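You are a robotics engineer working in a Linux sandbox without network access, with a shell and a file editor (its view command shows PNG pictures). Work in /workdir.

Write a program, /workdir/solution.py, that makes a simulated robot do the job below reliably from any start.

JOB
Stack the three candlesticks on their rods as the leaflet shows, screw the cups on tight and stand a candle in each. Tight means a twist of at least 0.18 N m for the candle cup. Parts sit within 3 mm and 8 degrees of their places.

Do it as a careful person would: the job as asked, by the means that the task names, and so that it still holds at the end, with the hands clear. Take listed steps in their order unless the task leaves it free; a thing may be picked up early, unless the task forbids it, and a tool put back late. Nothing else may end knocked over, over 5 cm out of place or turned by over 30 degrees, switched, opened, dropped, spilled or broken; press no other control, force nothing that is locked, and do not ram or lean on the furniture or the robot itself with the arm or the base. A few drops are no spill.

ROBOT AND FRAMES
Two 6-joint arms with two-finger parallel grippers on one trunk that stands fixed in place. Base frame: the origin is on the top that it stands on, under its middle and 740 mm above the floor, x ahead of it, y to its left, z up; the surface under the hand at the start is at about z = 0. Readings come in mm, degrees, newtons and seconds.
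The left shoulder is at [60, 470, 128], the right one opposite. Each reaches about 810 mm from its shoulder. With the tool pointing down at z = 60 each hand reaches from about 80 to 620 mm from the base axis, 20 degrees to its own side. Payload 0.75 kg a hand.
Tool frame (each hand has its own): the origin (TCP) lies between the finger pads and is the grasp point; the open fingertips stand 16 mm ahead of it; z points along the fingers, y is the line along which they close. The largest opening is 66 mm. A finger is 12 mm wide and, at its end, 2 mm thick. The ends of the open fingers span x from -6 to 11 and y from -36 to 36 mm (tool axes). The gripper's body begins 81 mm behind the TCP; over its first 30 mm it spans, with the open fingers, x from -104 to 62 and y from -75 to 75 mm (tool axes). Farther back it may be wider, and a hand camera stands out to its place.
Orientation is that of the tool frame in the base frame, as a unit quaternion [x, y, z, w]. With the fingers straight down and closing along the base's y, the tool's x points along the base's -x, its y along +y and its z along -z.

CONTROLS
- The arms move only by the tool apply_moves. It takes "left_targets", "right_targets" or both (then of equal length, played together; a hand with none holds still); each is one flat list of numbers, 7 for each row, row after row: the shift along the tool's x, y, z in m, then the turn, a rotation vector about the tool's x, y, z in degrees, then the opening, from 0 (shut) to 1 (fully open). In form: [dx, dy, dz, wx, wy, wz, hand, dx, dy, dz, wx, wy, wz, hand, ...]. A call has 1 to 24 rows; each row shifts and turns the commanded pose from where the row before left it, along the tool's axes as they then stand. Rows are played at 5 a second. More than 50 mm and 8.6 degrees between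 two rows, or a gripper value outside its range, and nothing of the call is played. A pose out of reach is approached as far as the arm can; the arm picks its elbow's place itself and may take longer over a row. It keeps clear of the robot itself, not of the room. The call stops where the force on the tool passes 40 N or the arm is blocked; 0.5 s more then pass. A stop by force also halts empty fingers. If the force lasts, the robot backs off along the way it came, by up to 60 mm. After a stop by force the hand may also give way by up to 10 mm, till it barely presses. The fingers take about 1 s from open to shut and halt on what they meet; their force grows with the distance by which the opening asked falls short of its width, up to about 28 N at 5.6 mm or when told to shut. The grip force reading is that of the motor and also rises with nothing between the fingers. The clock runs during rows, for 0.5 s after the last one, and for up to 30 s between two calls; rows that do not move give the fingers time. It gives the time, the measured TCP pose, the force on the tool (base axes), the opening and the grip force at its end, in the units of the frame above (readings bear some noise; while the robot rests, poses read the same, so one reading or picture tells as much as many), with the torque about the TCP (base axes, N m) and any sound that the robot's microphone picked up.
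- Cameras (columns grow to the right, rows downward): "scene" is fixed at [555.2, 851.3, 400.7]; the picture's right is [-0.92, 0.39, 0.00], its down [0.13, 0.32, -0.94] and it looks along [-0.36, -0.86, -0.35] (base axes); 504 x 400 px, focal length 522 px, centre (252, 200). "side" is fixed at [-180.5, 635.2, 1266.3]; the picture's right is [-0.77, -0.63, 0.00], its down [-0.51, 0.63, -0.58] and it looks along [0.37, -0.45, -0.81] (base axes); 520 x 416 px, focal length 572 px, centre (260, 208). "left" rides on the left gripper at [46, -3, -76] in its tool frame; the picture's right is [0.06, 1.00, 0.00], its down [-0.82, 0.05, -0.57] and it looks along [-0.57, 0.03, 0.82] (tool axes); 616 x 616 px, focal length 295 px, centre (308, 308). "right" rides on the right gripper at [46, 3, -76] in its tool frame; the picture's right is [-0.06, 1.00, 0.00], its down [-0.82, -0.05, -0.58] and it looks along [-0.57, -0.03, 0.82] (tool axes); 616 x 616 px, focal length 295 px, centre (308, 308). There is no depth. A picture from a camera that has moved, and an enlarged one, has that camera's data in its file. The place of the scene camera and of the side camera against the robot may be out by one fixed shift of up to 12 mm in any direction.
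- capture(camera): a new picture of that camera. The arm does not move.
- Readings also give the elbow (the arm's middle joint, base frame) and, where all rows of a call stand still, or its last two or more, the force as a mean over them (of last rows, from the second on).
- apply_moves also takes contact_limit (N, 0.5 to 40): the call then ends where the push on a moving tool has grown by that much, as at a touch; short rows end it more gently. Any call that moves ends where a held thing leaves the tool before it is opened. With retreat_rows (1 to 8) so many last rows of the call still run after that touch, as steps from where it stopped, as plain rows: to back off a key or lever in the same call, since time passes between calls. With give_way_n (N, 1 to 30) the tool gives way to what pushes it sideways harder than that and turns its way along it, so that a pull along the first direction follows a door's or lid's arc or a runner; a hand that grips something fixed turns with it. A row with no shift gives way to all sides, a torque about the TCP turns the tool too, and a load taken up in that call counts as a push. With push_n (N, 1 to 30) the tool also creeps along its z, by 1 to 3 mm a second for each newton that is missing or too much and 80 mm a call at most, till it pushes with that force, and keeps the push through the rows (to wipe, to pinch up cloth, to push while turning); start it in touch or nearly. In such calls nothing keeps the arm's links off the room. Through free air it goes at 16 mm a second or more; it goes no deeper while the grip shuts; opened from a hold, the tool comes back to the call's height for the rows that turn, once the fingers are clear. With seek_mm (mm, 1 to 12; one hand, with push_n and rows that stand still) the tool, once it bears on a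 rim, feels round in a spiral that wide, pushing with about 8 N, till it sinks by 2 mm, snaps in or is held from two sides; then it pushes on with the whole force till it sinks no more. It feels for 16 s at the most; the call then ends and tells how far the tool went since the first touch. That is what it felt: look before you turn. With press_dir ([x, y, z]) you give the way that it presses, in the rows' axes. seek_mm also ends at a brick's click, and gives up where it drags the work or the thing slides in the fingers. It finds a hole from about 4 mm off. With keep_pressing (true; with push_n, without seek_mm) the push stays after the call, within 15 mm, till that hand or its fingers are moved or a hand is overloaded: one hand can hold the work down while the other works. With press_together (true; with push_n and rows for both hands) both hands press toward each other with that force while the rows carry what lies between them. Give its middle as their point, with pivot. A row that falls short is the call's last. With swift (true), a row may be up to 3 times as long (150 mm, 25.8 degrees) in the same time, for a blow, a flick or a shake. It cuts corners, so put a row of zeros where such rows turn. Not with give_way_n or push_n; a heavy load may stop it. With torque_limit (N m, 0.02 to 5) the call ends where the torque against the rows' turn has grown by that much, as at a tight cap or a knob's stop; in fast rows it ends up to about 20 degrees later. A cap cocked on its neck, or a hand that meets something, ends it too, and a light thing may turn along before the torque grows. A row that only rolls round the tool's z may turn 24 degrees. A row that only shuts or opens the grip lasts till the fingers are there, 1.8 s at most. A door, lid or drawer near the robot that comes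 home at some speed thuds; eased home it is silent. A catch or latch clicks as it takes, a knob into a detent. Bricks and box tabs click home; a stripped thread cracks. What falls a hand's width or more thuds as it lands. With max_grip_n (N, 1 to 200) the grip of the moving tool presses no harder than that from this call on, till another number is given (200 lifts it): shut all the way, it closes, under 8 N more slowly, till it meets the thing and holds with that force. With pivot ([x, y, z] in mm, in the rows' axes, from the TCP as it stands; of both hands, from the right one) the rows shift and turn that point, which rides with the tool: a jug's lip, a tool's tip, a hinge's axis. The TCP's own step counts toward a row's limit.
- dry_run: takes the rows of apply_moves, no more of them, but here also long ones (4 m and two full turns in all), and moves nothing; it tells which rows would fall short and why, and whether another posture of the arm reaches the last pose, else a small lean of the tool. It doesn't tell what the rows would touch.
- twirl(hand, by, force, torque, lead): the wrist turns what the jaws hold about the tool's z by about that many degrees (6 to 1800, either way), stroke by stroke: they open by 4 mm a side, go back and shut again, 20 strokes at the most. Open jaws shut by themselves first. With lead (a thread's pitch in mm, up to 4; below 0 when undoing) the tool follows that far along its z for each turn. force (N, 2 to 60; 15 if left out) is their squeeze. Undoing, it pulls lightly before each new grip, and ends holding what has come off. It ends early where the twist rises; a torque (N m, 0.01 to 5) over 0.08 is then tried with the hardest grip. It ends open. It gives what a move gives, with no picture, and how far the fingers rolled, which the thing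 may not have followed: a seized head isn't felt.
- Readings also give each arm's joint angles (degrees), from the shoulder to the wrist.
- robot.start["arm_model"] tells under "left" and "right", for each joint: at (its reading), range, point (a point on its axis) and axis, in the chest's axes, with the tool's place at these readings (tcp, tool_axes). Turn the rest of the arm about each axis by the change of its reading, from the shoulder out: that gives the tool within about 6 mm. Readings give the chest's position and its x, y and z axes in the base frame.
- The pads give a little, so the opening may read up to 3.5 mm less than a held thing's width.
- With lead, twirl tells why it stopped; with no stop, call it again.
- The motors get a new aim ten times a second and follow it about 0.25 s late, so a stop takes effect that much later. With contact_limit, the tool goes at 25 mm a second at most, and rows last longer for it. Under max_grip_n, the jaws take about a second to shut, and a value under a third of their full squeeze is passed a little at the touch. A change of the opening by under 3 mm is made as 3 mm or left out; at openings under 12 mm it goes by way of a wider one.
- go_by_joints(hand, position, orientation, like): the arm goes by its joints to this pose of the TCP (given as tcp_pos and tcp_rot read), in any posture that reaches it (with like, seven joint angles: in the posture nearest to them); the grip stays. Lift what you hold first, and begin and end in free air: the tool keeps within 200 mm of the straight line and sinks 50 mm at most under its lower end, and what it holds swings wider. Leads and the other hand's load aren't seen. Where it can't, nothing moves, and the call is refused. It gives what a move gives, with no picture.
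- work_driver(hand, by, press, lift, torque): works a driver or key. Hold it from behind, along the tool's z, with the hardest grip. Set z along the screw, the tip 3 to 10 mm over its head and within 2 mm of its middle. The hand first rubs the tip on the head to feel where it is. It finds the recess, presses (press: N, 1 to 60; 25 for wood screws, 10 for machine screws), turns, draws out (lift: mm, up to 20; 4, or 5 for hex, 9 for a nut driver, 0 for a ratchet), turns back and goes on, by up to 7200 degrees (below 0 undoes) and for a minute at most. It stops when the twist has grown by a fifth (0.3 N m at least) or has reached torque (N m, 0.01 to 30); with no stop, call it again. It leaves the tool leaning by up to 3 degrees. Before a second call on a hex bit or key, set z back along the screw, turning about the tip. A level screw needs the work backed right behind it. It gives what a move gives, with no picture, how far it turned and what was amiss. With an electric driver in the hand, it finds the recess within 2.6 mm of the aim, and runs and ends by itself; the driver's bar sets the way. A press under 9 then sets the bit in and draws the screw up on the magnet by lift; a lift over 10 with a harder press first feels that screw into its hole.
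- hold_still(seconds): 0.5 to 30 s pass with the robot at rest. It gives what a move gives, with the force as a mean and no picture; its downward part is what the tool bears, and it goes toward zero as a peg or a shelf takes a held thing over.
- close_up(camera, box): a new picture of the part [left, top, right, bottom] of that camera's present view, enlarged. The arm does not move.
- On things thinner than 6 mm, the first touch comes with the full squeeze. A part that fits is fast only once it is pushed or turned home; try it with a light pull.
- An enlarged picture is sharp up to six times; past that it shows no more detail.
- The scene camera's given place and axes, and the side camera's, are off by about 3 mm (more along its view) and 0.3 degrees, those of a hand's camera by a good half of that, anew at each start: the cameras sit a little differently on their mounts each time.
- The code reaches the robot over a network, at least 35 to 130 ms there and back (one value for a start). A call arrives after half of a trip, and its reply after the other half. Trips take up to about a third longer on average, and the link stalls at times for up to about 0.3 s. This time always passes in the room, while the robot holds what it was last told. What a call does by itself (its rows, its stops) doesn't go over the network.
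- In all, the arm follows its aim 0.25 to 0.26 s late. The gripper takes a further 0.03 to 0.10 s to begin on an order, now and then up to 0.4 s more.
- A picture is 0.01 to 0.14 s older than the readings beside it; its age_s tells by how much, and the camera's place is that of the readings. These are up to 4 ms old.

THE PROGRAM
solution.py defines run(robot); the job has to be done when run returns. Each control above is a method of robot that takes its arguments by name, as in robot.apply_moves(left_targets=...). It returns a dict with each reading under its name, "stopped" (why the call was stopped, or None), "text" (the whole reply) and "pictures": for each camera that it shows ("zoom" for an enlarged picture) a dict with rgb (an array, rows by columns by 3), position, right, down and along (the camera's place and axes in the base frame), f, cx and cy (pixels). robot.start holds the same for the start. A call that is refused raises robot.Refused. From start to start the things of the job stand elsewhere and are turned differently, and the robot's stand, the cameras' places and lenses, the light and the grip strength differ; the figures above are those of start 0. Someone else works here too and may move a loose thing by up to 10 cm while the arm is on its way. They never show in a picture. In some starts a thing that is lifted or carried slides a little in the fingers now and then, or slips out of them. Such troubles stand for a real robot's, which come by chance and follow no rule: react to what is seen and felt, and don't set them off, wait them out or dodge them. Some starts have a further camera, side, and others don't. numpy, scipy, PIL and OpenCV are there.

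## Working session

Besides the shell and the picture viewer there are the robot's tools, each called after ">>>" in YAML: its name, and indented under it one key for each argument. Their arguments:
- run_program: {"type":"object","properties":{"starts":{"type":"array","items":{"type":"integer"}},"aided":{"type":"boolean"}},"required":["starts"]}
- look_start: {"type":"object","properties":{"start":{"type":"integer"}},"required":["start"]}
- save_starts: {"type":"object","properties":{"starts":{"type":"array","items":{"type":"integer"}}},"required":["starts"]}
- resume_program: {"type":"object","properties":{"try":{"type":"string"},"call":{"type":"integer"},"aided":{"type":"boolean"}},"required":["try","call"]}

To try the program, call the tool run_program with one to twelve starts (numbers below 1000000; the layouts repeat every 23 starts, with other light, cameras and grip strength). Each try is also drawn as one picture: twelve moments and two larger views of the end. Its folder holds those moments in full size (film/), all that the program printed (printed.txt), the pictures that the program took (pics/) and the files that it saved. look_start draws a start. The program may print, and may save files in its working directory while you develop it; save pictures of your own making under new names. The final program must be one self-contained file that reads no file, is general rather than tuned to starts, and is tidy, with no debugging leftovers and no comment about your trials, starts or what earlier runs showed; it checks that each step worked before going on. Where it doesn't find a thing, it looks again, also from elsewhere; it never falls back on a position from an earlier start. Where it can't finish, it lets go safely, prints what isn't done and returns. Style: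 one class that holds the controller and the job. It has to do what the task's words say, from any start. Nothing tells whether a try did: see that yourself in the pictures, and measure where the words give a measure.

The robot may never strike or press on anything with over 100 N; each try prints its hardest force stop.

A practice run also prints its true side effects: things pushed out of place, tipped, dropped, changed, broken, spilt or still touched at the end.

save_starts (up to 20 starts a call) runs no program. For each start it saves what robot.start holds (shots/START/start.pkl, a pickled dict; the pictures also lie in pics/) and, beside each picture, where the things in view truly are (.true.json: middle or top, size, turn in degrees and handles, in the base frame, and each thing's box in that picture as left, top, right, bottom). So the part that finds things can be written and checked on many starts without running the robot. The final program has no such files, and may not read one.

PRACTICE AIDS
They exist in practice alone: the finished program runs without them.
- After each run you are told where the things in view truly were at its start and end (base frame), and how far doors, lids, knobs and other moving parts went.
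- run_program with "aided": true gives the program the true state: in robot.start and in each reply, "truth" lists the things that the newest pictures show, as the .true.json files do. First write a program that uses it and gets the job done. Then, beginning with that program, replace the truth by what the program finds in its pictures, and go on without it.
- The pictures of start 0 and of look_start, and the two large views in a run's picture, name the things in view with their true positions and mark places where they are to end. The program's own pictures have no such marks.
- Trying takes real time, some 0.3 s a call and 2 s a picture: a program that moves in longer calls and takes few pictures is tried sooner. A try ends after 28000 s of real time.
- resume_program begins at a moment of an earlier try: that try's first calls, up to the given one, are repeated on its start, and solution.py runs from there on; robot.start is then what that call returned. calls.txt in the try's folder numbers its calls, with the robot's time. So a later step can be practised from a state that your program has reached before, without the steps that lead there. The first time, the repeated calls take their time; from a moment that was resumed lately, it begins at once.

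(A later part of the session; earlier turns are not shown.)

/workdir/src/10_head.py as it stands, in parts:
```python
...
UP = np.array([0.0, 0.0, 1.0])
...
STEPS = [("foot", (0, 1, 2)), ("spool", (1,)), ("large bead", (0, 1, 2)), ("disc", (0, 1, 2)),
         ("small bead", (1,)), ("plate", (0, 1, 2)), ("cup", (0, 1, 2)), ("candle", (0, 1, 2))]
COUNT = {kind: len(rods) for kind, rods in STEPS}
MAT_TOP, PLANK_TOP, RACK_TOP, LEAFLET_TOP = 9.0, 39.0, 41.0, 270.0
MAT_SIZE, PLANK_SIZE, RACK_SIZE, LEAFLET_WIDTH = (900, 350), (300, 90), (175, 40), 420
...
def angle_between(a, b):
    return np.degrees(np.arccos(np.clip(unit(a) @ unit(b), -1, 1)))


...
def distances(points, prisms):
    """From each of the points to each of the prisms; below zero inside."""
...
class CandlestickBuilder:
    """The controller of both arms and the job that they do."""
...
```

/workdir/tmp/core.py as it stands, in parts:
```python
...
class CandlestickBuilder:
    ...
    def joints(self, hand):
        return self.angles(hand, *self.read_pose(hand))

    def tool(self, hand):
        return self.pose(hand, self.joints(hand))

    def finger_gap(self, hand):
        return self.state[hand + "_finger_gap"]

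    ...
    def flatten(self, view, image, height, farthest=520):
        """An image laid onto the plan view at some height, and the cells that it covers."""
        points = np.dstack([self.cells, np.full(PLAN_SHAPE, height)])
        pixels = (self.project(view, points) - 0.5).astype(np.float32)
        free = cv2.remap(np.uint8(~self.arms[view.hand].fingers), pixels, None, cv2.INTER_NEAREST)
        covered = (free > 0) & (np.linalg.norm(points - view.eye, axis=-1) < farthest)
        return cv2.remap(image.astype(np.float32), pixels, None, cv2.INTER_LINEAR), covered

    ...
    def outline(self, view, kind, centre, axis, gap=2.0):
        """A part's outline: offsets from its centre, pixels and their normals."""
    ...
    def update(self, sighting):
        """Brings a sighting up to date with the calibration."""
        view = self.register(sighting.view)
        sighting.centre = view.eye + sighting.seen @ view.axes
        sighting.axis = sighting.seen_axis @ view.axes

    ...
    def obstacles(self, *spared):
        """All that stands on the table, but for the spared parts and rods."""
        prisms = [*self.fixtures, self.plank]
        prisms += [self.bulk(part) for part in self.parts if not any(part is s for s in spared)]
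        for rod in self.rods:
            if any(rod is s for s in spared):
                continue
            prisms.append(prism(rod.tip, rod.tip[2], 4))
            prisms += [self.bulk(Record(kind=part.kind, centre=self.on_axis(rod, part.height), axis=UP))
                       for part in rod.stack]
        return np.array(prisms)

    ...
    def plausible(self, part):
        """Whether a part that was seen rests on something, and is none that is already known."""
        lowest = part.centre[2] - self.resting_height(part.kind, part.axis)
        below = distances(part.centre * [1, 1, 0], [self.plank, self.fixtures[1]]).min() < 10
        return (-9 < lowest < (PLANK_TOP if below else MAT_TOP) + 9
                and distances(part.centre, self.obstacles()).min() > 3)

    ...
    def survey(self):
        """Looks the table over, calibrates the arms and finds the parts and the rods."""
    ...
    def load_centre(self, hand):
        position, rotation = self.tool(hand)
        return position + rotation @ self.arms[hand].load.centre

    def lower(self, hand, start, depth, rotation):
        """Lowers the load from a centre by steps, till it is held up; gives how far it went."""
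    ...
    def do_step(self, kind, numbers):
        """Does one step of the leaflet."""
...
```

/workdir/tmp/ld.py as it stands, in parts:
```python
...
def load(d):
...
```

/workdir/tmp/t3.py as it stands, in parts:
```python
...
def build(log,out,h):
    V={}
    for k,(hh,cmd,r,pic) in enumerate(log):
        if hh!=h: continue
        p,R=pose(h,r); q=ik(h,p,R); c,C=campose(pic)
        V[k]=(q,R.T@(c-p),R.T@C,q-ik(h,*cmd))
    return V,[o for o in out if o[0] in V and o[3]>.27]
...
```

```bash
        entry = top + UP * HALF[load.kind]
        position, rotation = self.carrying(load, entry, UP, ways[0].rotation)
        self.settle(hand, position + UP * 11, rotation, 9)
        self.settle(hand, position + UP * 6, rotation, 9)
        self.settle(hand, position + UP * 3, rotation, 0.6)
        return entry, rotation

    def put_on(self, hand, rod):
        """Threads the load onto a rod, or stands it in the rod's cup, and checks that it sits."""
        load = self.arms[hand].load
        rest = self.seat(load.kind, rod)[0][2]
        for _ in range(4):
            entry, rotation = self.line_up(hand, rod)
            depth = entry[2] - max(rest + 0.5, self.lowest_release(load, rod))
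            sunk = self.lower(hand, entry, depth, rotation)
            if sunk > min(depth - 3, 9):
                break
            self.withdraw(hand, 15 + max(sunk, 0))
        else:
            raise Setback(f"a {load.kind} would not go on")
        self.let_go(hand)
        self.withdraw(hand, max(sunk + 22, HOVER))
        self.check_seat(hand, load.kind, rod)

    def check_seat(self, hand, kind, rod):
        """Looks whether a part sits in its place, and if so counts it as on the rod."""
        rest = self.seat(kind, rod)[0]
        fit = self.inspect(hand, kind, rest, cone(UP, 6, 6), 6)
        if not fit or np.linalg.norm(fit.centre - rest) > 4:
            raise Setback(f"a {kind} does not sit in its place")
        rod.stack.append(Record(kind=kind, height=rest[2]))
        rod.top = rest[2] + HALF[kind]
E
cat > src/70_job.py <<'E'

    # ---- The job -------------------------------------------------------------------------

    def move_one(self, kind, rods):
        """Takes one part of a kind to one of the rods, or to a spot on the way there."""
        if not any(part.kind == kind for part in self.parts):
            self.search([kind])
        if not any(part.kind == kind for part in self.parts):
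            raise Setback(f"no loose {kind} was found")
        part, rod, picking, fitting = self.next_move(kind, rods)
        cost, key = self.cheapest(picking, fitting)
        spot = None
        if cost > 25:
            relay_cost, relay_key, *relay_spot = self.relay(part, picking, fitting)
            if relay_cost + 10 < cost:
                key, spot = relay_key, relay_spot
        part.misses += 1
        if key is None:
            raise Setback(f"a {kind} is out of reach")
        hand, tilt = key
        self.pick(hand, part, tilt)
        if spot:
            self.set_down(hand, *spot)
        elif kind == "cup":
            self.screw_on(hand, rod)
        else:
            self.put_on(hand, rod)

    def do_step(self, kind, numbers):
        """Does one step of the leaflet."""
        for _ in range(7 * len(numbers)):
            rods = [self.rods[i] for i in numbers
                    if all(part.kind != kind for part in self.rods[i].stack)]
            if not rods:
                return
            if kind == "candle":
                rods = [rod for rod in rods if rod is not self.rods[1]] or rods
            self.move_one(kind, rods)
E
cat > src/90_run.py <<'E'


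def run(robot):
    cv2.setNumThreads(1)
    CandlestickBuilder(robot).build()
E
python3 - <<'E'
s=open('/workdir/src/10_head.py').read()
s=s.replace("from functools import lru_cache\n","from functools import lru_cache\nfrom itertools import product\n")
s=s.replace("from scipy.spatial.distance","from scipy.optimize import linear_sum_assignment\nfrom scipy.spatial.distance")
s=s.replace("MARGIN = 80\n","MARGIN = 80\n\n# Raised when a step did not work out, with the reason.\nSetback = TimeoutError\n")
open('/workdir/src/10_head.py','w').write(s)
s=open('/workdir/src/30_vision.py').read()
s=s.replace("def inspect(self, hand, kind, guess, axes, reach, **options):","def inspect(self, hand, kind, guess, axes, reach, least=0.2, **options):").replace("return fit if fit and fit.score > 0.2 and","return fit if fit and fit.score > least and")
open('/workdir/src/30_vision.py','w').write(s)
E
export OMP_NUM_THREADS=1; python3 tools/build.py; cat > tmp/p3.py <<'E'
from ld import *
out=[]
def draw(B,views):
    st=[]
    for v in views:
        im,c=B.flatten(v,v.rgb,20); im[~c]=np.nan; st.append(im)
    im=np.nan_to_num(np.nanmedian(st,0)).astype(np.uint8)
    for pr in [*B.obstacles(),B.mat]:
        pr=pr.copy(); pr[2]=999
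        d=distances(np.dstack([B.cells,0*B.cells[...,0]]),pr)[...,0]; im[abs(d)<1.3]=(0,0,255)
    return im.transpose(1,0,2)[::-1,::-1]
import warnings; warnings.simplefilter('ignore')
for f in sorted(glob.glob('runs/010_*')):
    T,B,views,S,LOG=load(f); G=B.calibrate_arms(S); t=time.process_time()
    B.map_table(views); print(B.map_plank(views),time.process_time()-t,len(B.fixtures),B.plank,[x['centre'] for x in T if 'plank' in x['name']])
    for g in G:
        if g.support>.25 and B.missing(g.kind)>0 and B.plausible(g): B.adopt(g)
    print({k:B.missing(k) for k in COUNT if B.missing(k)},[(g.kind,g.centre.round().tolist(),round(g.support,2)) for g in G if B.plausible(g)])
    out.append(draw(B,views))
    t=time.process_time()
    for kind,nums in STEPS:
        rods=[B.rods[i] for i in nums]
        while rods and any(p.kind==kind for p in B.parts):
            part,rod,picking,fitting=B.next_move(kind,rods); c,key=B.cheapest(picking,fitting)
            txt='%s %s ax%.1f -> %s: %.1f %s'%(kind,part.centre.round(),part.axis[2],rod.tip.round(),c,key)
            if c>25: r=B.relay(part,picking,fitting); txt+=' relay %.1f %s %s %s'%r
            if c>14 or len(sys.argv)>1: print('   ',txt)
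            B.forget(part); rods=[r for r in rods if r is not rod]; rest=B.seat(kind,rod)[0]; rod.stack.append(Record(kind=kind,height=rest[2])); rod.top=rest[2]+HALF[kind]
    print(time.process_time()-t)
cv2.imwrite('tmp/m.png',cv2.resize(np.vstack([np.hstack(out[:2]),np.hstack(out[2:])])[:,:,::-1],None,fx=1.3,fy=1.3))
E
python3 tmp/p3.py
```

```text
1524 lines
True 2.4372403159999996 28 [317.5 -60.3  39.    0.  150.   45.   -1.5   0. ] [[315.0, -65.0, 97.0]]
{'foot': 1} [('candle', [541.0, -182.0, 29.0], np.float64(0.18)), ('foot', [424.0, -527.0, 16.0], np.float64(0.18)), ('candle', [532.0, -143.0, 29.0], np.float64(0.15)), ('candle', [164.0, -135.0, 21.0], np.float64(0.09)), ('candle', [178.0, -304.0, 29.0], np.float64(0.07)), ('candle', [161.0, -149.0, 20.0], np.float64(0.07)), ('candle', [545.0, -134.0, 44.0], np.float64(0.06)), ('candle', [546.0, -230.0, 43.0], np.float64(0.06)), ('candle', [162.0, 170.0, 19.0], np.float64(0.06)), ('candle', [146.0, -377.0, 31.0], np.float64(0.06))]
    foot [227.  33.  20.] ax1.0 -> [315.  40. 130.]: 36.2 ('left', 0) relay 33.0 ('left', -15) [110. 130.  12.] [0. 0. 1.]
    large bead [ 245. -300.   24.] ax1.0 -> [ 320. -160.  130.]: 18.9 ('right', 0)
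    cup [ 247. -372.   27.] ax1.0 -> [315.  40. 130.]: 1000.0 None relay 6.4 ('right', -15) [130. -80.  16.] [0. 0. 1.]
2.2715619549999992
True 1.9724050019999995 28 [316.3 -13.8  39.    0.  150.   45.   -1.6   0. ] [[315.0, -15.0, 97.0]]
{'large bead': 1, 'cup': 1} [('cup', [129.0, -40.0, 17.0], np.float64(0.24)), ('candle', [532.0, -143.0, 28.0], np.float64(0.22)), ('candle', [531.0, -186.0, 28.0], np.float64(0.21)), ('candle', [539.0, -176.0, 18.0], np.float64(0.19)), ('candle', [533.0, -98.0, 27.0], np.float64(0.19)), ('candle', [531.0, -166.0, 29.0], np.float64(0.19)), ('candle', [545.0, -91.0, 42.0], np.float64(0.11)), ('large bead', [439.0, 496.0, 17.0], np.float64(0.11)), ('large bead', [296.0, -397.0, 55.0], np.float64(0.07)), ('candle', [541.0, -139.0, 46.0], np.float64(0.05)), ('candle', [163.0, 11.0, 17.0], np.float64(0.05))]
    foot [175. 252.  21.] ax1.0 -> [ 316. -114.  130.]: 43.4 ('left', 30) relay 31.2 ('left', 0) [130. -80.  12.] [0. 0. 1.]
    foot [196.  58.  20.] ax1.0 -> [316.  86. 130.]: 30.1 ('left', 0) relay 31.4 ('left', 0) [140. 150.  12.] [0. 0. 1.]
    disc [179. 414.  15.] ax1.0 -> [316. -14. 185.]: 17.1 ('left', 30)
    cup [ 282. -318.   26.] ax1.0 -> [316.  86. 130.]: 1000.0 None relay 6.3 ('right', 10) [130. -80.  16.] [0. 0. 1.]
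2.456654295
True 1.8462674969999995 30 [313.8 -63.8  39.    0.  150.   45.   -1.6   0. ] [[315.0, -65.0, 97.0]]
{'large bead': 1} [('large bead', [290.0, -552.0, 20.0], np.float64(0.2)), ('plate', [513.0, 109.0, 27.0], np.float64(0.17)), ('candle', [535.0, -189.0, 22.0], np.float64(0.17)), ('large bead', [261.0, 90.0, 57.0], np.float64(0.16)), ('candle', [168.0, -234.0, 29.0], np.float64(0.08)), ('candle', [543.0, -186.0, 43.0], np.float64(0.08)), ('candle', [536.0, -144.0, 46.0], np.float64(0.06)), ('candle', [161.0, -397.0, 22.0], np.float64(0.06)), ('plate', [514.0, 6.0, 28.0], np.float64(0.06))]
    foot [153. 198.  16.] ax1.0 -> [314.  36. 130.]: 29.7 ('left', 0) relay 30.8 ('left', -15) [110. 190.  12.] [0. 0. 1.]
    foot [152. 321.  17.] ax1.0 -> [ 314. -164.  130.]: 1000.0 None relay 32.4 ('left', -15) [ 110. -110.   12.] [0. 0. 1.]
    cup [472. -45.  27.] ax1.0 -> [ 314. -164.  130.]: 1000.0 None relay 5.8 ('right', 10) [ 110. -140.   16.] [0. 0. 1.]
    candle [ 119. -338.    7.] ax0.0 -> [314.  36. 130.]: 1000.0 None relay 46.8 ('right', 90) [ 110. -200.   11.] [0. 1. 0.]
4.121301773999999
True 1.8282493230000014 34 [311.3 -11.2  39.    0.  150.   45.   -1.6   0. ] [[315.0, -15.0, 97.0]]
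{'large bead': 1, 'candle': 1} [('candle', [533.0, -153.0, 28.0], np.float64(0.22)), ('candle', [552.0, -105.0, 37.0], np.float64(0.2)), ('candle', [542.0, -93.0, 18.0], np.float64(0.15)), ('candle', [173.0, 470.0, 16.0], np.float64(0.08)), ('candle', [162.0, -240.0, 22.0], np.float64(0.07)), ('candle', [160.0, -187.0, 18.0], np.float64(0.07)), ('candle', [553.0, -57.0, 38.0], np.float64(0.06)), ('candle', [163.0, -211.0, 19.0], np.float64(0.06)), ('candle', [153.0, -99.0, 9.0], np.float64(0.05))]
    foot [174. 200.  21.] ax1.0 -> [ 311. -111.  130.]: 44.5 ('right', 30) relay 31.3 ('left', 0) [130.  70.  12.] [0. 0. 1.]
    foot [ 206. -135.   21.] ax1.0 -> [311.  89. 130.]: 38.1 ('right', 20) relay 32.5 ('right', 0) [130. -80.  12.] [0. 0. 1.]
    cup [417.  18.  27.] ax1.0 -> [311. -11. 185.]: 1000.0 None relay 9.4 ('left', 20) [ 110. -140.   16.] [0. 0. 1.]
2.417724719999999
```

View /workdir/tmp/m.png

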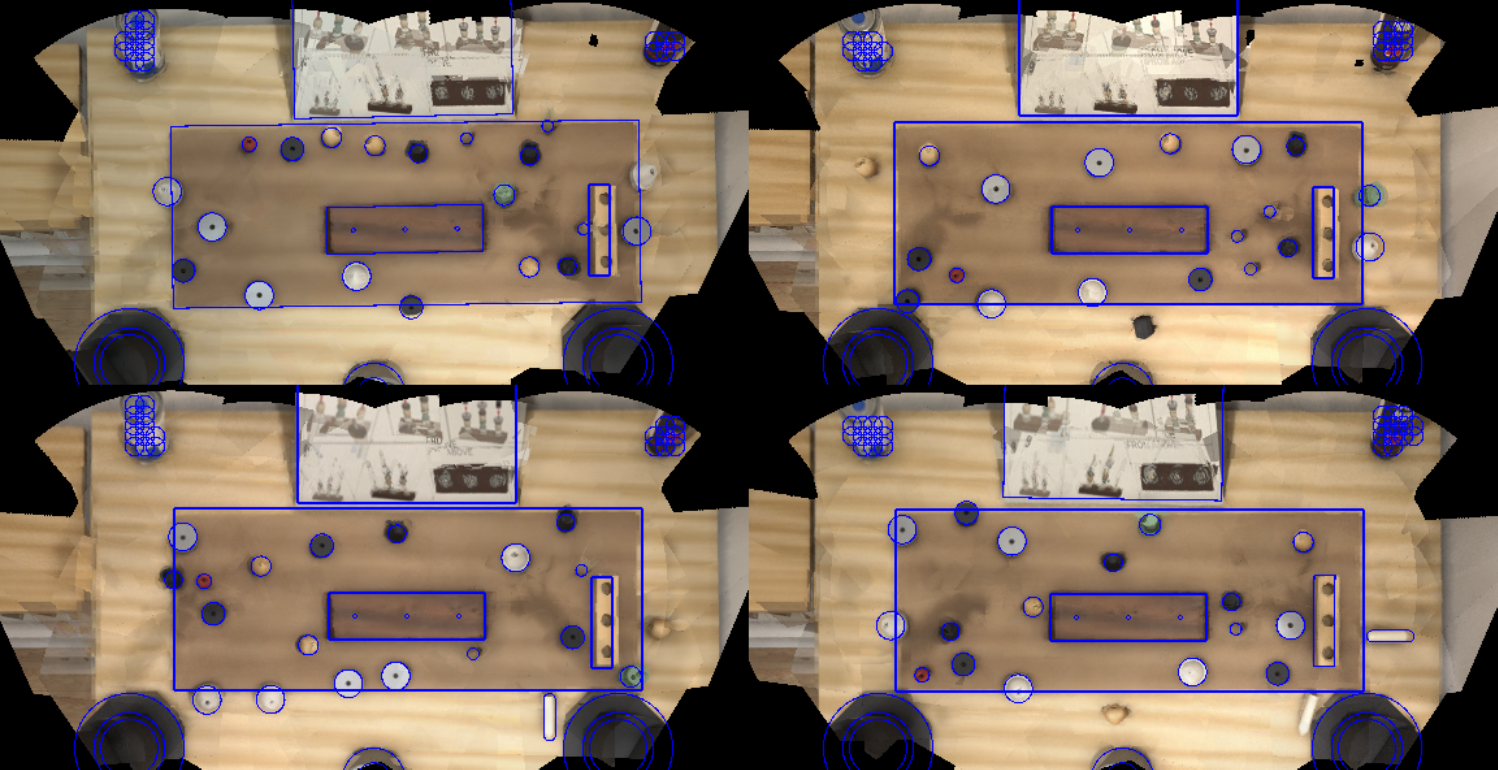

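```bash
cd /workdir; export OMP_NUM_THREADS=1; python3 - <<'E'
s=open('src/45_map.py').read()
s=s.replace('''        prisms = [*self.fixtures, self.plank]
''','''        prisms = [self.plank.copy(), *self.fixtures]
''')
s=s.replace('''            if any(rod is s for s in spared):
                continue
''','''            if any(rod is s for s in spared):
                prisms[0][2] -= 16
                continue
''')
s=s.replace('''        below = distances(part.centre * [1, 1, 0], [self.plank, self.fixtures[1]]).min() < 10
        return (-9 < lowest < (PLANK_TOP if below else MAT_TOP) + 9
                and distances(part.centre, self.obstacles()).min() > 3)''','''        supports = np.array([self.mat, self.plank, self.fixtures[1]])
        below = distances(part.centre * [1, 1, 0], supports) < 10
        return (-7 < lowest < supports[below, 2].max(initial=0) + 6
                and distances(part.centre, self.obstacles()).min() > 6)''')
open('src/45_map.py','w').write(s)
E
cat > exp/dev.py <<'E'
import pickle,time,os,json,traceback
np.set_printoptions(precision=1,suppress=True,linewidth=220)
class Proxy:
    def __init__(s,robot): s.r=robot; s.n=0; s.start=robot.start; s.Refused=robot.Refused; s.log=None
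    def __getattr__(s,name):
        f=getattr(s.r,name)
        def call(**k):
            s.n+=1
            try: r=f(**k)
            except s.Refused as e: s.log('REFUSED',name,str(e)[:200]); raise
            if r.get('stopped'): s.log('STOP',name,r['stopped'][:200])
            if 'ound' in r['text'] and name!='dry_run':
                for l in r['text'].splitlines():
                    if 'sound' in l.lower(): s.log('SOUND',l[:150])
            if name=='twirl': s.log('TWIRL',{a:b for a,b in k.items() if a!='hand'},' | '.join(l for l in r['text'].splitlines() if not l.startswith(('left_','right_','chest','clock')))[:400])
            return r
        return call
def harness(robot,ck=None):
    cv2.setNumThreads(1)
    P=Proxy(robot); F=open('log.txt','w',buffering=1); tiles=[]; t0=time.time()
    def log(*a):
        F.write('%d '%P.n+' '.join('%.2f'%x if isinstance(x,(float,np.floating)) else str(x) for x in a)+'\n')
    P.log=log
    if ck:
        B=CandlestickBuilder.__new__(CandlestickBuilder); P.n,d=pickle.load(open(ck,'rb')); B.__dict__.update(d); B.robot=P; B.state=robot.start
    else: B=CandlestickBuilder(P)
    B.log=log
    def wrap(name,before=None,after=None):
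        f=getattr(B,name,None)
        if f is None: return
        def g(*a,**k):
            if before: before(*a,**k)
            try: r=f(*a,**k)
            except RuntimeError as e:
                if not getattr(e,'told',0): e.told=1; log('SETBACK',name,e)
                raise
            if after: after(r,*a,**k)
            return r
        setattr(B,name,g)
    last={}
    wrap('locate',after=lambda r,*a,**k:last.update(fit=r))
    def insp(r,hand,kind,guess,*a,**k):
        s=last.pop('fit',None)
        if s is None: return log('  inspect',kind,'out of view')
        log('  inspect',kind,'OK' if r else 'REJECTED','sc',s.score,'col',s.colour,'at',s.centre,'d',s.centre-guess,'tilt %.1f'%angle_between(s.axis,UP))
        v=s.view; size=220; px=B.outline(v,s.kind,s.centre,s.axis,2 if kind=='rod' else 3)[1]; u=(px.min(0)+px.max(0))/2; k=size/2/max(np.abs(px-u).max()*1.3,16)
        im=cv2.resize(cv2.warpAffine(v.rgb,np.array([[2*k,0,size-2*k*(u[0]-.5)-.5],[0,2*k,size-2*k*(u[1]-.5)-.5]]),(2*size,2*size)),(size,size),interpolation=cv2.INTER_AREA)
        for p in (px-u)*k+size/2-.5: cv2.circle(im,tuple(int(x*16) for x in p),10,(0,80,255) if r else (255,0,0),-1,cv2.LINE_AA,4)
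        cv2.putText(im,'%d %s %.2f'%(P.n,kind,s.score),(2,12),0,.45,(255,0,255),1,cv2.LINE_AA); os.makedirs('tiles',exist_ok=True); cv2.imwrite('tiles/%04d.jpg'%P.n,im[:,:,::-1])
    wrap('inspect',before=lambda *a,**k:last.clear(),after=insp)
    def save(*a,**k):
        d={k:v for k,v in vars(B).items() if not callable(v) and k not in('robot','state','groups')}; d['groups']=[]
        pickle.dump((P.n,d),open('ck_%d.pkl'%P.n,'wb'))
    wrap('move_one',before=lambda kind,rods:(save(),log('MOVE',kind,'t=%.0f real=%.0f cpu=%.0f'%(B.state['clock'],time.time()-t0,time.process_time()))))
    wrap('pick',before=lambda h,p,t:log('pick',h,p.kind,p.centre,p.axis,'tilt',t),after=lambda r,h,p,t:log('  gap',B.finger_gap(h)))
    def ml(r,h):
        l=B.arms[h].load; log('  load',l.centre,'t %.1f y %.1f'%(np.degrees(np.arctan2(-l.axis[0],-l.axis[2])),np.degrees(l.axis[1])))
    wrap('measure_load',after=ml)
    wrap('set_down',before=lambda h,c,a:log('set_down',h,c,a))
    wrap('line_up',after=lambda r,h,rod:log('  lined',r[0],'off',B.load_centre(h)-r[0]))
    wrap('lower',after=lambda r,h,s,d,R,**k:log('  lower',d,'sunk',r,'off',B.load_centre(h)-s,'F',np.array(B.state[h+'_force'])))
    wrap('settle',after=lambda r,h,p,R,tol,*a,**k:tol<2 and np.linalg.norm(B.tool(h)[0]-p)>tol*1.5 and log('  settle miss',B.tool(h)[0]-p))
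    wrap('search',before=lambda kinds,near=None,**k:kinds and log('search',kinds,near))
    wrap('adopt',after=lambda r,s:log('  adopt',r.kind,r.centre,r.axis))
    wrap('measure_rods',after=lambda r:log('rods',[x.tip for x in B.rods]))
    for n in('put_on','screw_on','check_seat','look_again','recover','go','survey'): wrap(n)
    def mp(r,views):
        st=[]
        for v in views:
            im,c=B.flatten(v,v.rgb,20); im[~c]=np.nan; st.append(im)
        import warnings; warnings.simplefilter('ignore')
        last['plan']=B.planim=np.nan_to_num(np.nanmedian(st,0)).astype(np.uint8)
    def drawmap(*a):
        im=B.__dict__.pop('planim')
        for pr in [*B.obstacles(),B.mat]:
            pr=pr.copy(); pr[2]=999; im[abs(distances(np.dstack([B.cells,0*B.cells[...,0]]),pr)[...,0])<1.3]=(0,0,255)
        cv2.imwrite('map.png',im.transpose(1,0,2)[::-1,::-1,::-1])
    wrap('map_table',after=mp); wrap('survey',after=drawmap)
    B.save=save
    return B
E
cat > tools/build.py <<'E'
import glob,sys
parts=sorted(glob.glob('/workdir/src/[0-8]*.py'))
src=''.join(open(p).read() for p in parts)
open('/workdir/tmp/core.py','w').write(src)
if len(sys.argv)>1:
    tail=open('/workdir/src/90_run.py').read() if sys.argv[1]=='final' else '\n\n'+open('/workdir/exp/dev.py').read()+open(sys.argv[1]).read()
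    open('/workdir/solution.py','w').write(src+tail)
    compile(src+tail,'solution.py','exec')
print(len(src.splitlines()),'lines')
E
cat > tools/tiles.py <<'E'
import sys,glob,cv2,numpy as np
d=glob.glob('/workdir/runs/'+sys.argv[1])[0]; a,b=int(sys.argv[2]),int(sys.argv[3]); cols=int(sys.argv[4]) if len(sys.argv)>4 else 6
ims=[cv2.imread(f) for f in sorted(glob.glob(d+'/tiles/*.jpg')) if a<=int(f[-8:-4])<=b][:42]
ims+=[0*ims[0]]*(-len(ims)%cols); cv2.imwrite('/workdir/tmp/m.png',np.vstack([np.hstack(ims[i:i+cols]) for i in range(0,len(ims),cols)]))
E
sed -i 's/Setback/RuntimeError/g' src/[2-8]*.py; python3 - <<'E'
s=open('/workdir/src/10_head.py').read()
s=s.replace("\n# Raised when a step did not work out, with the reason.\nSetback = TimeoutError\n","")
open('/workdir/src/10_head.py','w').write(s)
E
cat > exp/e2.py <<'E'
def run(robot):
    B=harness(robot)
    try:
        B.survey()
        for kind,nums in STEPS[:6]: B.do_step(kind,nums)
    except Exception as e: B.log(traceback.format_exc()); print(repr(e))
    B.save()
E
python3 tools/build.py exp/e2.py; python3 tmp/p3.py | grep -v "^[{T]"
```

```text
1523 lines
    cup [ 247. -372.   27.] ax1.0 -> [315.  40. 130.]: 1000.0 None relay 6.4 ('right', -15) [130. -80.  16.] [0. 0. 1.]
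1.8026534060000001
    disc [179. 414.  15.] ax1.0 -> [316. -14. 185.]: 17.1 ('left', 30)
    cup [ 282. -318.   26.] ax1.0 -> [316.  86. 130.]: 1000.0 None relay 6.3 ('right', 10) [130. -80.  16.] [0. 0. 1.]
1.659340820999999
    cup [472. -45.  27.] ax1.0 -> [ 314. -164.  130.]: 1000.0 None relay 5.8 ('right', 10) [ 110. -140.   16.] [0. 0. 1.]
    candle [ 119. -338.    7.] ax0.0 -> [314.  36. 130.]: 1000.0 None relay 46.8 ('right', 90) [ 110. -200.   11.] [0. 1. 0.]
3.5703648680000004
    cup [417.  18.  27.] ax1.0 -> [311. -11. 185.]: 1000.0 None relay 9.4 ('left', 20) [ 110. -140.   16.] [0. 0. 1.]
1.685814310999998
```

>>> run_program:
  starts: [0,5]

```text
start 0: the program ran to its end; ended at 399 s after 349 calls; force stops 0; side effects: none; picture: runs/011_start0/film.png
truly, at the start (base frame, mm): candlestick plank middle [315.0, -65.0, 97.0], turned -90.0 degrees; bell foot middle [413.0, -530.0, 18.0], turned -44.0 degrees; large bead middle [238.0, -302.0, 25.0], turned 130.0 degrees; turned disc middle [165.0, -74.0, 13.0], turned 90.0 degrees; drip plate middle [304.0, -509.0, 14.0], turned 77.0 degrees; dinner candle middle [309.0, -407.0, 52.0], turned 34.0 degrees; bell foot middle [395.0, 390.0, 20.0], turned -93.0 degrees; turned spool middle [377.0, -256.0, 26.0], turned -154.0 degrees; large bead middle [476.0, -10.0, 25.0], turned 37.0 degrees; turned disc middle [473.0, 149.0, 15.0], turned -55.0 degrees; small bead middle [483.0, 232.0, 20.0], turned 134.0 degrees; drip plate middle [326.0, 306.0, 14.0], turned 39.0 degrees; dinner candle middle [508.0, -341.0, 52.0], turned -71.0 degrees; bell foot middle [226.0, 31.0, 21.0], turned -3.0 degrees; large bead middle [493.0, 74.0, 25.0], turned -100.0 degrees; turned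 disc middle [243.0, 363.0, 15.0], turned 11.0 degrees
truly, at the end (base frame, mm): candlestick plank middle [315.0, -65.0, 97.0], turned -90.0 degrees; bell foot middle [315.0, -65.0, 53.0], turned 60.0 degrees; large bead middle [238.0, -302.0, 25.0], turned 130.0 degrees; turned disc middle [165.0, -74.0, 13.0], turned 90.0 degrees; drip plate middle [304.0, -509.0, 14.0], turned 77.0 degrees; dinner candle middle [309.0, -407.0, 52.0], turned 34.0 degrees; bell foot middle [315.0, 34.0, 53.0], turned 155.0 degrees; turned spool middle [377.0, -256.0, 26.0], turned -154.0 degrees; large bead middle [476.0, -10.0, 25.0], turned 37.0 degrees; turned disc middle [473.0, 149.0, 15.0], turned -55.0 degrees; small bead middle [483.0, 232.0, 20.0], turned 134.0 degrees; drip plate middle [326.0, 306.0, 14.0], turned 39.0 degrees; dinner candle middle [508.0, -341.0, 52.0], turned -71.0 degrees; bell foot middle [226.0, 31.0, 21.0], turned -3.0 degrees; large bead middle [493.0, 74.0, 25.0], turned -100.0 degrees; turned disc middle [243.0, 363.0, 15.0], turned 11.0 degrees
Refused('row 1 steps farther than a row can; nothing moved')

start 5: the program ran to its end; ended at 469 s after 394 calls; force stops 0; side effects: none; picture: runs/011_start5/film.png
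truly, at the start (base frame, mm): candlestick plank middle [315.0, -15.0, 97.0], turned -90.0 degrees; bell foot middle [280.0, -475.0, 19.0], turned 38.0 degrees; large bead middle [480.0, -94.0, 25.0], turned 141.0 degrees; turned disc middle [218.0, -151.0, 15.0], turned -7.0 degrees; drip plate middle [468.0, -240.0, 14.0], turned 12.0 degrees; dinner candle middle [301.0, -222.0, 52.0], turned -131.0 degrees; bell foot middle [194.0, 56.0, 21.0], turned -137.0 degrees; turned spool middle [378.0, -476.0, 23.0], turned -150.0 degrees; large bead middle [438.0, 492.0, 16.0], turned -3.0 degrees; turned disc middle [259.0, 389.0, 15.0], turned 103.0 degrees; small bead middle [228.0, 316.0, 20.0], turned 116.0 degrees; drip plate middle [443.0, 42.0, 14.0], turned 35.0 degrees; dinner candle middle [238.0, -248.0, 52.0], turned 15.0 degrees; bell foot middle [173.0, 250.0, 21.0], turned 116.0 degrees; large bead middle [457.0, 368.0, 25.0], turned 46.0 degrees; turned disc middle [178.0, 411.0, 15.0], turned -176.0 degrees
truly, at the end (base frame, mm): candlestick plank middle [315.0, -15.0, 97.0], turned -90.0 degrees; bell foot middle [280.0, -475.0, 19.0], turned 38.0 degrees; large bead middle [480.0, -94.0, 25.0], turned 141.0 degrees; turned disc middle [218.0, -151.0, 15.0], turned -7.0 degrees; drip plate middle [468.0, -240.0, 14.0], turned 12.0 degrees; dinner candle middle [301.0, -222.0, 52.0], turned -131.0 degrees; bell foot middle [194.0, 56.0, 21.0], turned -137.0 degrees; turned spool middle [378.0, -476.0, 23.0], turned -150.0 degrees; large bead middle [438.0, 492.0, 16.0], turned -3.0 degrees; turned disc middle [259.0, 389.0, 15.0], turned 103.0 degrees; small bead middle [228.0, 316.0, 20.0], turned 116.0 degrees; drip plate middle [443.0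, 42.0, 14.0], turned 35.0 degrees; dinner candle middle [238.0, -248.0, 52.0], turned 15.0 degrees; bell foot middle [173.0, 250.0, 21.0], turned 116.0 degrees; large bead middle [457.0, 368.0, 25.0], turned 46.0 degrees; turned disc middle [178.0, 411.0, 15.0], turned -176.0 degrees
RuntimeError('the fingers missed a foot')
```

```bash
cd /workdir; cat runs/011_start0/log.txt | cut -c1-170 | grep -v "^ *File\|^    [a-zA-Z^~]"| head -70; python3 tools/tiles.py 011_start0 0 999 7
```

```text
246   adopt small bead [480.6 239.7  18.3] [0. 0. 1.]
246   adopt disc [237.3 366.6  14.3] [0. 0. 1.]
246   adopt plate [189.8 220.3  14. ] [0. 0. 1.]
246   adopt spool [ 383.6 -250.4   25.6] [0. 0. 1.]
246   adopt foot [226.7  33.5  20.7] [0. 0. 1.]
246   adopt disc [471.7 156.4  14.4] [0. 0. 1.]
246   adopt plate [321.3 310.8  14.1] [0. 0. 1.]
246   adopt cup [ 458.9 -298.4   27.1] [0. 0. 1.]
246   adopt disc [167.4 -72.5  12.4] [-0.4 -0.   0.9]
246   adopt candle [ 491.9 -177.2   48.7] [0. 0. 1.]
246   adopt cup [462.8 -85.   27.4] [0. 0. 1.]
246   adopt candle [ 318.3 -402.5   49. ] [0. 0. 1.]
246   adopt cup [ 247.3 -371.8   27.1] [0. 0. 1.]
246   adopt foot [389.2 397.6  18.9] [-0.   0.3  0.9]
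246   adopt candle [ 516.5 -333.1   48.5] [0. 0. 1.]
246   adopt plate [ 314.9 -505.4   14.1] [0. 0. 1.]
246   adopt large bead [ 244.6 -300.1   22.7] [0. 0. 1.]
246   adopt large bead [493.6  80.9  23.8] [0. 0. 1.]
246   adopt foot [ 424.8 -525.5   16.6] [-0.  -0.2  1. ]
246   adopt large bead [478.1  -1.9  24.4] [0. 0. 1.]
249   inspect rod OK sc 0.57 col 1.00 at [314.1  41.  129.1] d [-1.5  0.8 -0.9] tilt 0.0
251   inspect rod OK sc 0.42 col 1.00 at [314.9  39.5 127.4] d [-0.8 -0.7 -2.6] tilt 0.0
254   inspect rod OK sc 0.49 col 1.00 at [313.7  38.9 128.8] d [-2.  -1.3 -1.2] tilt 0.0
256   inspect rod OK sc 0.44 col 1.00 at [316.5 -60.3 182.6] d [-0.6 -0.5 -2.4] tilt 0.0
258   inspect rod OK sc 0.49 col 1.00 at [315.6 -61.4 181.2] d [-1.5 -1.7 -3.8] tilt 0.0
260   inspect rod OK sc 0.39 col 1.00 at [317.3 -61.8 181. ] d [ 0.2 -2.1 -4. ] tilt 0.0
263   inspect rod OK sc 0.49 col 1.00 at [316.6  39.  129.1] d [ 1.  -1.2 -0.9] tilt 0.0
265   inspect rod OK sc 0.53 col 1.00 at [318.8  38.5 127.6] d [ 3.1 -1.7 -2.4] tilt 0.0
268   inspect rod OK sc 0.44 col 1.00 at [316.7  39.1 130.4] d [ 1.  -1.1  0.4] tilt 0.0
270   inspect rod OK sc 0.50 col 1.00 at [318.6 -61.3 183.7] d [ 1.5 -1.5 -1.3] tilt 0.0
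272   inspect rod OK sc 0.48 col 1.00 at [318.7 -61.1 184.6] d [ 1.6 -1.3 -0.4] tilt 0.0
275   inspect rod OK sc 0.50 col 1.00 at [318.3 -60.2 184.7] d [ 1.2 -0.4 -0.3] tilt 0.0
277   inspect rod OK sc 0.53 col 1.00 at [ 319.6 -161.7  131.7] d [ 1.1 -2.   1.7] tilt 0.0
279   inspect rod OK sc 0.47 col 1.00 at [ 319.3 -159.4  128.4] d [ 0.9  0.4 -1.6] tilt 0.0
282   inspect rod OK sc 0.52 col 1.00 at [ 320.1 -160.7  129.3] d [ 1.6 -0.9 -0.7] tilt 0.0
282 rods [array([315.5,  39.7, 129.9]), array([317.7, -60.6, 184.8]), array([ 319.9, -160.3,  129.7])]
282 MOVE foot t=294 real=335 cpu=56
282 pick right foot [ 424.7 -525.6   16.8] [-0.  -0.2  1. ] tilt 10
284   inspect foot OK sc 0.41 col 0.86 at [ 425.5 -525.3   18.4] d [0.9 0.3 1.7] tilt 12.8
290   inspect foot OK sc 0.38 col 0.77 at [ 421.6 -531.6   67.4] d [ 0.9 -0.3 -0.3] tilt 13.0
290   load [-1.6  0.   5.4] t 10.1 y 0.0
290   gap 51.50
292   inspect foot OK sc 0.40 col 0.49 at [332.3 -32.8 208.3] d [0.2 0.2 0.1] tilt 0.3
292   load [-1.6  0.   5.4] t 10.1 y 0.3
293   inspect rod OK sc 0.53 col 1.00 at [317.6 -61.  185.8] d [-0.1 -0.5  1. ] tilt 0.0
299   settle miss [-0.3  1.4  2.5]
299   lined [317.8 -60.7 196.8] off [-0.3  1.4  5.5]
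308   lower 92.70 sunk 92.36 off [  0.2  -0.  -92.4] F [1.  1.9 5.5]
311   inspect foot OK sc 0.35 col 0.75 at [318.  -60.4  53.4] d [0.1 0.4 2.4] tilt 0.6
311 MOVE foot t=339 real=393 cpu=57
311 pick left foot [389.3 397.1  19.7] [-0.   0.3  0.9] tilt 10
314   inspect foot OK sc 0.40 col 0.83 at [388.2 398.1  18.6] d [-1.1  1.  -1.2] tilt 18.3
320   inspect foot OK sc 0.39 col 0.65 at [383.7 405.3  66.3] d [ 1.3  3.1 -1. ] tilt 16.9
320   load [-2.5 -0.2  8.3] t 8.4 y -0.5
320   gap 50.50
322   inspect foot OK sc 0.36 col 0.33 at [330.8  14.3 155.2] d [-0.4 -0.5  0.3] tilt 0.8
322   load [-2.4 -0.1  8.1] t 8.4 y -1.1
323   inspect rod OK sc 0.53 col 1.00 at [315.3  40.1 132.6] d [-0.2  0.4  2.7] tilt 0.0
327   lined [315.8  39.4 141.9] off [0.2 0.3 3. ]
336   lower 90.40 sunk 89.22 off [  0.2   0.  -89.2] F [ 2.6 -6.5 11.9]
339   inspect foot OK sc 0.38 col 0.72 at [315.4  38.7  53.9] d [-0.4 -0.7  2.9] tilt 0.6
339 MOVE foot t=385 real=459 cpu=58
339 pick right foot [227.   33.5  21.2] [0. 0. 1.] tilt 20
342   inspect foot OK sc 0.44 col 0.80 at [226.6  34.1  21.3] d [-0.3  0.6  0.2] tilt 0.6
344   settle miss [ 11.2   1.6 251.8]
349 REFUSED apply_moves row 1 steps farther than a row can; nothing moved
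349 Traceback (most recent call last):
                                ~~~~~~~~~^^^^^^^^^^^
           ~^^^^^^^^
           ~^^^^^^^^
```

View /workdir/tmp/m.png

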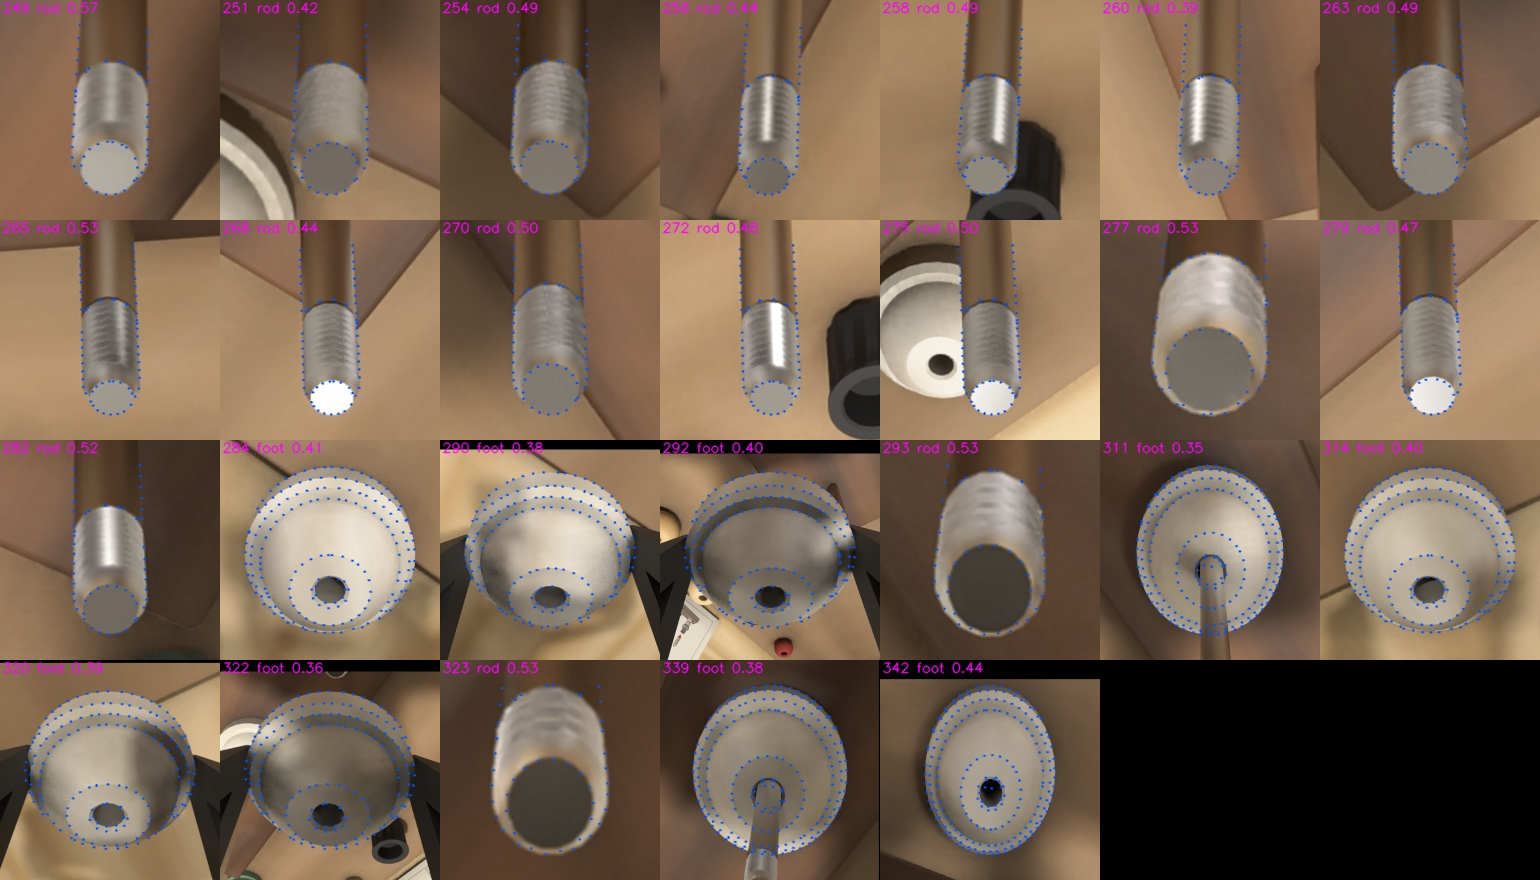

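```bash
cd /workdir; sed -n '309,352p' runs/011_start0/calls.txt | cut -c1-200 | tail -16; head -3 runs/011_start0/calls.txt | cut -c1-200; grep -v "adopt\|inspect rod" runs/011_start5/log.txt | cut -c1-170 | grep -v "^ *File\|^    [a-zA-Z^~]"| head -70
```

```text
333 376.1 s apply_moves
334 377.9 s apply_moves
335 379.7 s apply_moves
336 381.1 s apply_moves
337 382.4 s apply_moves
338 384.8 s apply_moves
339 384.9 s close_up
340 389.3 s apply_moves
341 393.3 s apply_moves
342 393.4 s close_up
343 394.9 s apply_moves
344 395.7 s apply_moves
345 396.5 s apply_moves
346 397.3 s apply_moves
347 398.1 s apply_moves
348 399.0 s apply_moves
1 0.8 s go_by_joints
2 5.0 s apply_moves
3 5.9 s go_by_joints
293 rods [array([315.7,  87.5, 129.8]), array([316.5, -12.4, 185. ]), array([ 316.8, -112.9,  129.7])]
293 search ['cup'] [125.9 -37.9  11.6]
310 search ['cup'] None
380 MOVE foot t=452 real=480 cpu=62
380 pick right foot [195.1  57.4  21.1] [0. 0. 1.] tilt 10
383   inspect foot OK sc 0.37 col 0.76 at [194.7  57.4  21.8] d [-0.4 -0.   0.7] tilt 0.5
385   settle miss [  7.7   1.2 198.4]
394   inspect foot OK sc 0.35 col 0.77 at [194.9  57.   21.6] d [ 0.2 -0.5 -0.2] tilt 0.4
394 SETBACK pick the fingers missed a foot
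394 Traceback (most recent call last):
                                ~~~~~~~~~^^^^^^^^^^^
           ~^^^^^^^^
           ~^^^^^^^^
RuntimeError: the fingers missed a foot
```

```bash
cd /workdir; ls runs/011_start0/; sed -i 's/MAT_TOP, PLANK_TOP, RACK_TOP, LEAFLET_TOP = 9.0, 39.0/MAT_TOP, PLANK_TOP, RACK_TOP, LEAFLET_TOP = 9.0, 41.0/' src/10_head.py; cat > exp/e3.py <<'E'
def run(robot):
    B=harness(robot,'/workdir/runs/011_start0/ck_339.pkl')
    play=B.play
    def p2(hand,commands,**k):
        r=play(hand,commands,**k); B.log('PLAY',hand,len(commands),np.degrees(commands[-1]),np.degrees(B.joints(hand)),B.state[hand+'_joint angles'],'|'.join(l for l in B.state['text'].splitlines() if not l.startswith(('left_','right_','chest'))))
        return r
    B.play=p2
    try:
        B.do_step('foot',(0,1,2))
    except Exception as e: B.log(repr(e)); print(repr(e))
E
python3 tools/build.py exp/e3.py
```

```text
calls.txt
ck_282.pkl
ck_311.pkl
ck_339.pkl
ck_349.pkl
film
film.png
log.txt
map.png
pics
printed.txt
solution.py
tiles
1523 lines
```

>>> resume_program:
  try: "011_start0"
  call: 339

```text
start 0: the program ran to its end; ended at 399 s after 10 calls; force stops 0; side effects: none; picture: runs/012_start0/film.png
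truly, at the start (base frame, mm): candlestick plank middle [315.0, -65.0, 97.0], turned -90.0 degrees; bell foot middle [413.0, -530.0, 18.0], turned -44.0 degrees; large bead middle [238.0, -302.0, 25.0], turned 130.0 degrees; turned disc middle [165.0, -74.0, 13.0], turned 90.0 degrees; drip plate middle [304.0, -509.0, 14.0], turned 77.0 degrees; dinner candle middle [309.0, -407.0, 52.0], turned 34.0 degrees; bell foot middle [395.0, 390.0, 20.0], turned -93.0 degrees; turned spool middle [377.0, -256.0, 26.0], turned -154.0 degrees; large bead middle [476.0, -10.0, 25.0], turned 37.0 degrees; turned disc middle [473.0, 149.0, 15.0], turned -55.0 degrees; small bead middle [483.0, 232.0, 20.0], turned 134.0 degrees; drip plate middle [326.0, 306.0, 14.0], turned 39.0 degrees; dinner candle middle [508.0, -341.0, 52.0], turned -71.0 degrees; bell foot middle [226.0, 31.0, 21.0], turned -3.0 degrees; large bead middle [493.0, 74.0, 25.0], turned -100.0 degrees; turned disc middle [243.0, 363.0, 15.0], turned 11.0 degrees
truly, at the end (base frame, mm): candlestick plank middle [315.0, -65.0, 97.0], turned -90.0 degrees; bell foot middle [315.0, -65.0, 53.0], turned 60.0 degrees; large bead middle [238.0, -302.0, 25.0], turned 130.0 degrees; turned disc middle [165.0, -74.0, 13.0], turned 90.0 degrees; drip plate middle [304.0, -509.0, 14.0], turned 77.0 degrees; dinner candle middle [309.0, -407.0, 52.0], turned 34.0 degrees; bell foot middle [315.0, 34.0, 53.0], turned 155.0 degrees; turned spool middle [377.0, -256.0, 26.0], turned -154.0 degrees; large bead middle [476.0, -10.0, 25.0], turned 37.0 degrees; turned disc middle [473.0, 149.0, 15.0], turned -55.0 degrees; small bead middle [483.0, 232.0, 20.0], turned 134.0 degrees; drip plate middle [326.0, 306.0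, 14.0], turned 39.0 degrees; dinner candle middle [508.0, -341.0, 52.0], turned -71.0 degrees; bell foot middle [226.0, 31.0, 21.0], turned -3.0 degrees; large bead middle [493.0, 74.0, 25.0], turned -100.0 degrees; turned disc middle [243.0, 363.0, 15.0], turned 11.0 degrees
Refused('row 1 steps farther than a row can; nothing moved')
```

```bash
cd /workdir; cut -c1-600 runs/012_start0/log.txt | head -12
```

```text
339 MOVE foot t=385 real=0 cpu=1
339 pick right foot [227.   33.5  21.2] [0. 0. 1.] tilt 20
340 PLAY left 17 [ -3.2 -30.1 105.3   3.4 101.6  -1.1] [ -3.3 -28.5 104.7   3.4 101.7  -1. ] [3.3, -28.5, 0.0, 104.7, -3.4, 101.6, 0.9] clock: 389.0|left joints allow a turn about the tool's z of: [170.0, -170.0]
341 PLAY right 23 [ 77.6  30.   76.9 -20.9  65.2  59.6] [ 76.6  27.   54.9 -18.6  89.1  50.2] [76.5, 26.9, 0.0, 55.1, -18.4, 89.0, 50.0] clock: 393.0|right hand out of reach, approached as far as the arm can: row 17 (row 17: the arm would meet the robot's body; short by 14.0 mm and 0.0 degrees)|right joints allow a turn about the tool's z of: [120.0, -220.0]
342   inspect foot OK sc 0.43 col 0.85 at [226.7  34.2  21.1] d [-0.3  0.7 -0. ] tilt 0.6
343 PLAY right 13 [ 77.9  32.5  79.6 -22.1  60.6  61.8] [ 76.6  42.   12.8 -21.1 113.6  41.3] [76.6, 41.7, 0.0, 13.4, -21.0, 113.3, 41.3] clock: 394.6|right hand out of reach, approached as far as the arm can: row 3 (row 3: the arm is stretched; short by 38.0 mm and 1.0 degrees)|right joints allow a turn about the tool's z of: [130.0, -210.0]
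344 PLAY right 16 [ 78.   31.9  79.7 -22.   60.5  61.9] [ 76.5  42.8  11.2 -21.2 114.4  40.8] [76.6, 42.0, 0.0, 12.8, -21.0, 113.7, 41.1] clock: 395.4|right hand out of reach, approached as far as the arm can: row 1 (row 1: the arm is stretched; short by 47.0 mm and 1.0 degrees)|right joints allow a turn about the tool's z of: [130.0, -210.0]
344   settle miss [ 12.8   2.5 249.5]
345 PLAY right 17 [ 78.1  32.9  80.7 -22.5  58.4  62.8] [ 76.6  42.9  11.2 -21.2 114.4  40.8] [76.6, 42.3, 0.0, 12.4, -21.1, 113.9, 41.0] clock: 396.2|right hand out of reach, approached as far as the arm can: row 1 (row 1: the arm is stretched; short by 48.0 mm and 1.0 degrees)|right joints allow a turn about the tool's z of: [130.0, -210.0]
346 PLAY right 17 [ 78.1  32.9  80.7 -22.6  58.4  62.8] [ 76.5  41.8  13.  -21.  113.7  41. ] [76.5, 41.7, 0.0, 13.1, -21.0, 113.6, 41.0] clock: 397.0|right hand out of reach, approached as far as the arm can: row 1 (row 1: the arm is stretched; short by 50.0 mm and 1.0 degrees)|right joints allow a turn about the tool's z of: [130.0, -210.0]
347 PLAY right 17 [ 78.1  32.9  80.7 -22.7  58.4  62.8] [ 76.6  42.   13.1 -21.1 113.8  41. ] [76.5, 42.4, 0.0, 12.2, -21.1, 114.2, 40.8] clock: 397.8|right hand out of reach, approached as far as the arm can: row 1 (row 1: the arm is stretched; short by 49.0 mm and 1.0 degrees)|right joints allow a turn about the tool's z of: [130.0, -210.0]
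348 PLAY right 17 [ 78.1  32.9  80.7 -22.7  58.4  62.8] [ 76.6  42.7  11.2 -21.2 114.6  40.8] [76.5, 41.8, 0.0, 12.8, -21.0, 113.8, 41.0] clock: 398.7|right hand out of reach, approached as far as the arm can: row 1 (row 1: the arm is stretched; short by 50.0 mm and 1.0 degrees)|right joints allow a turn about the tool's z of: [130.0, -210.0]
```

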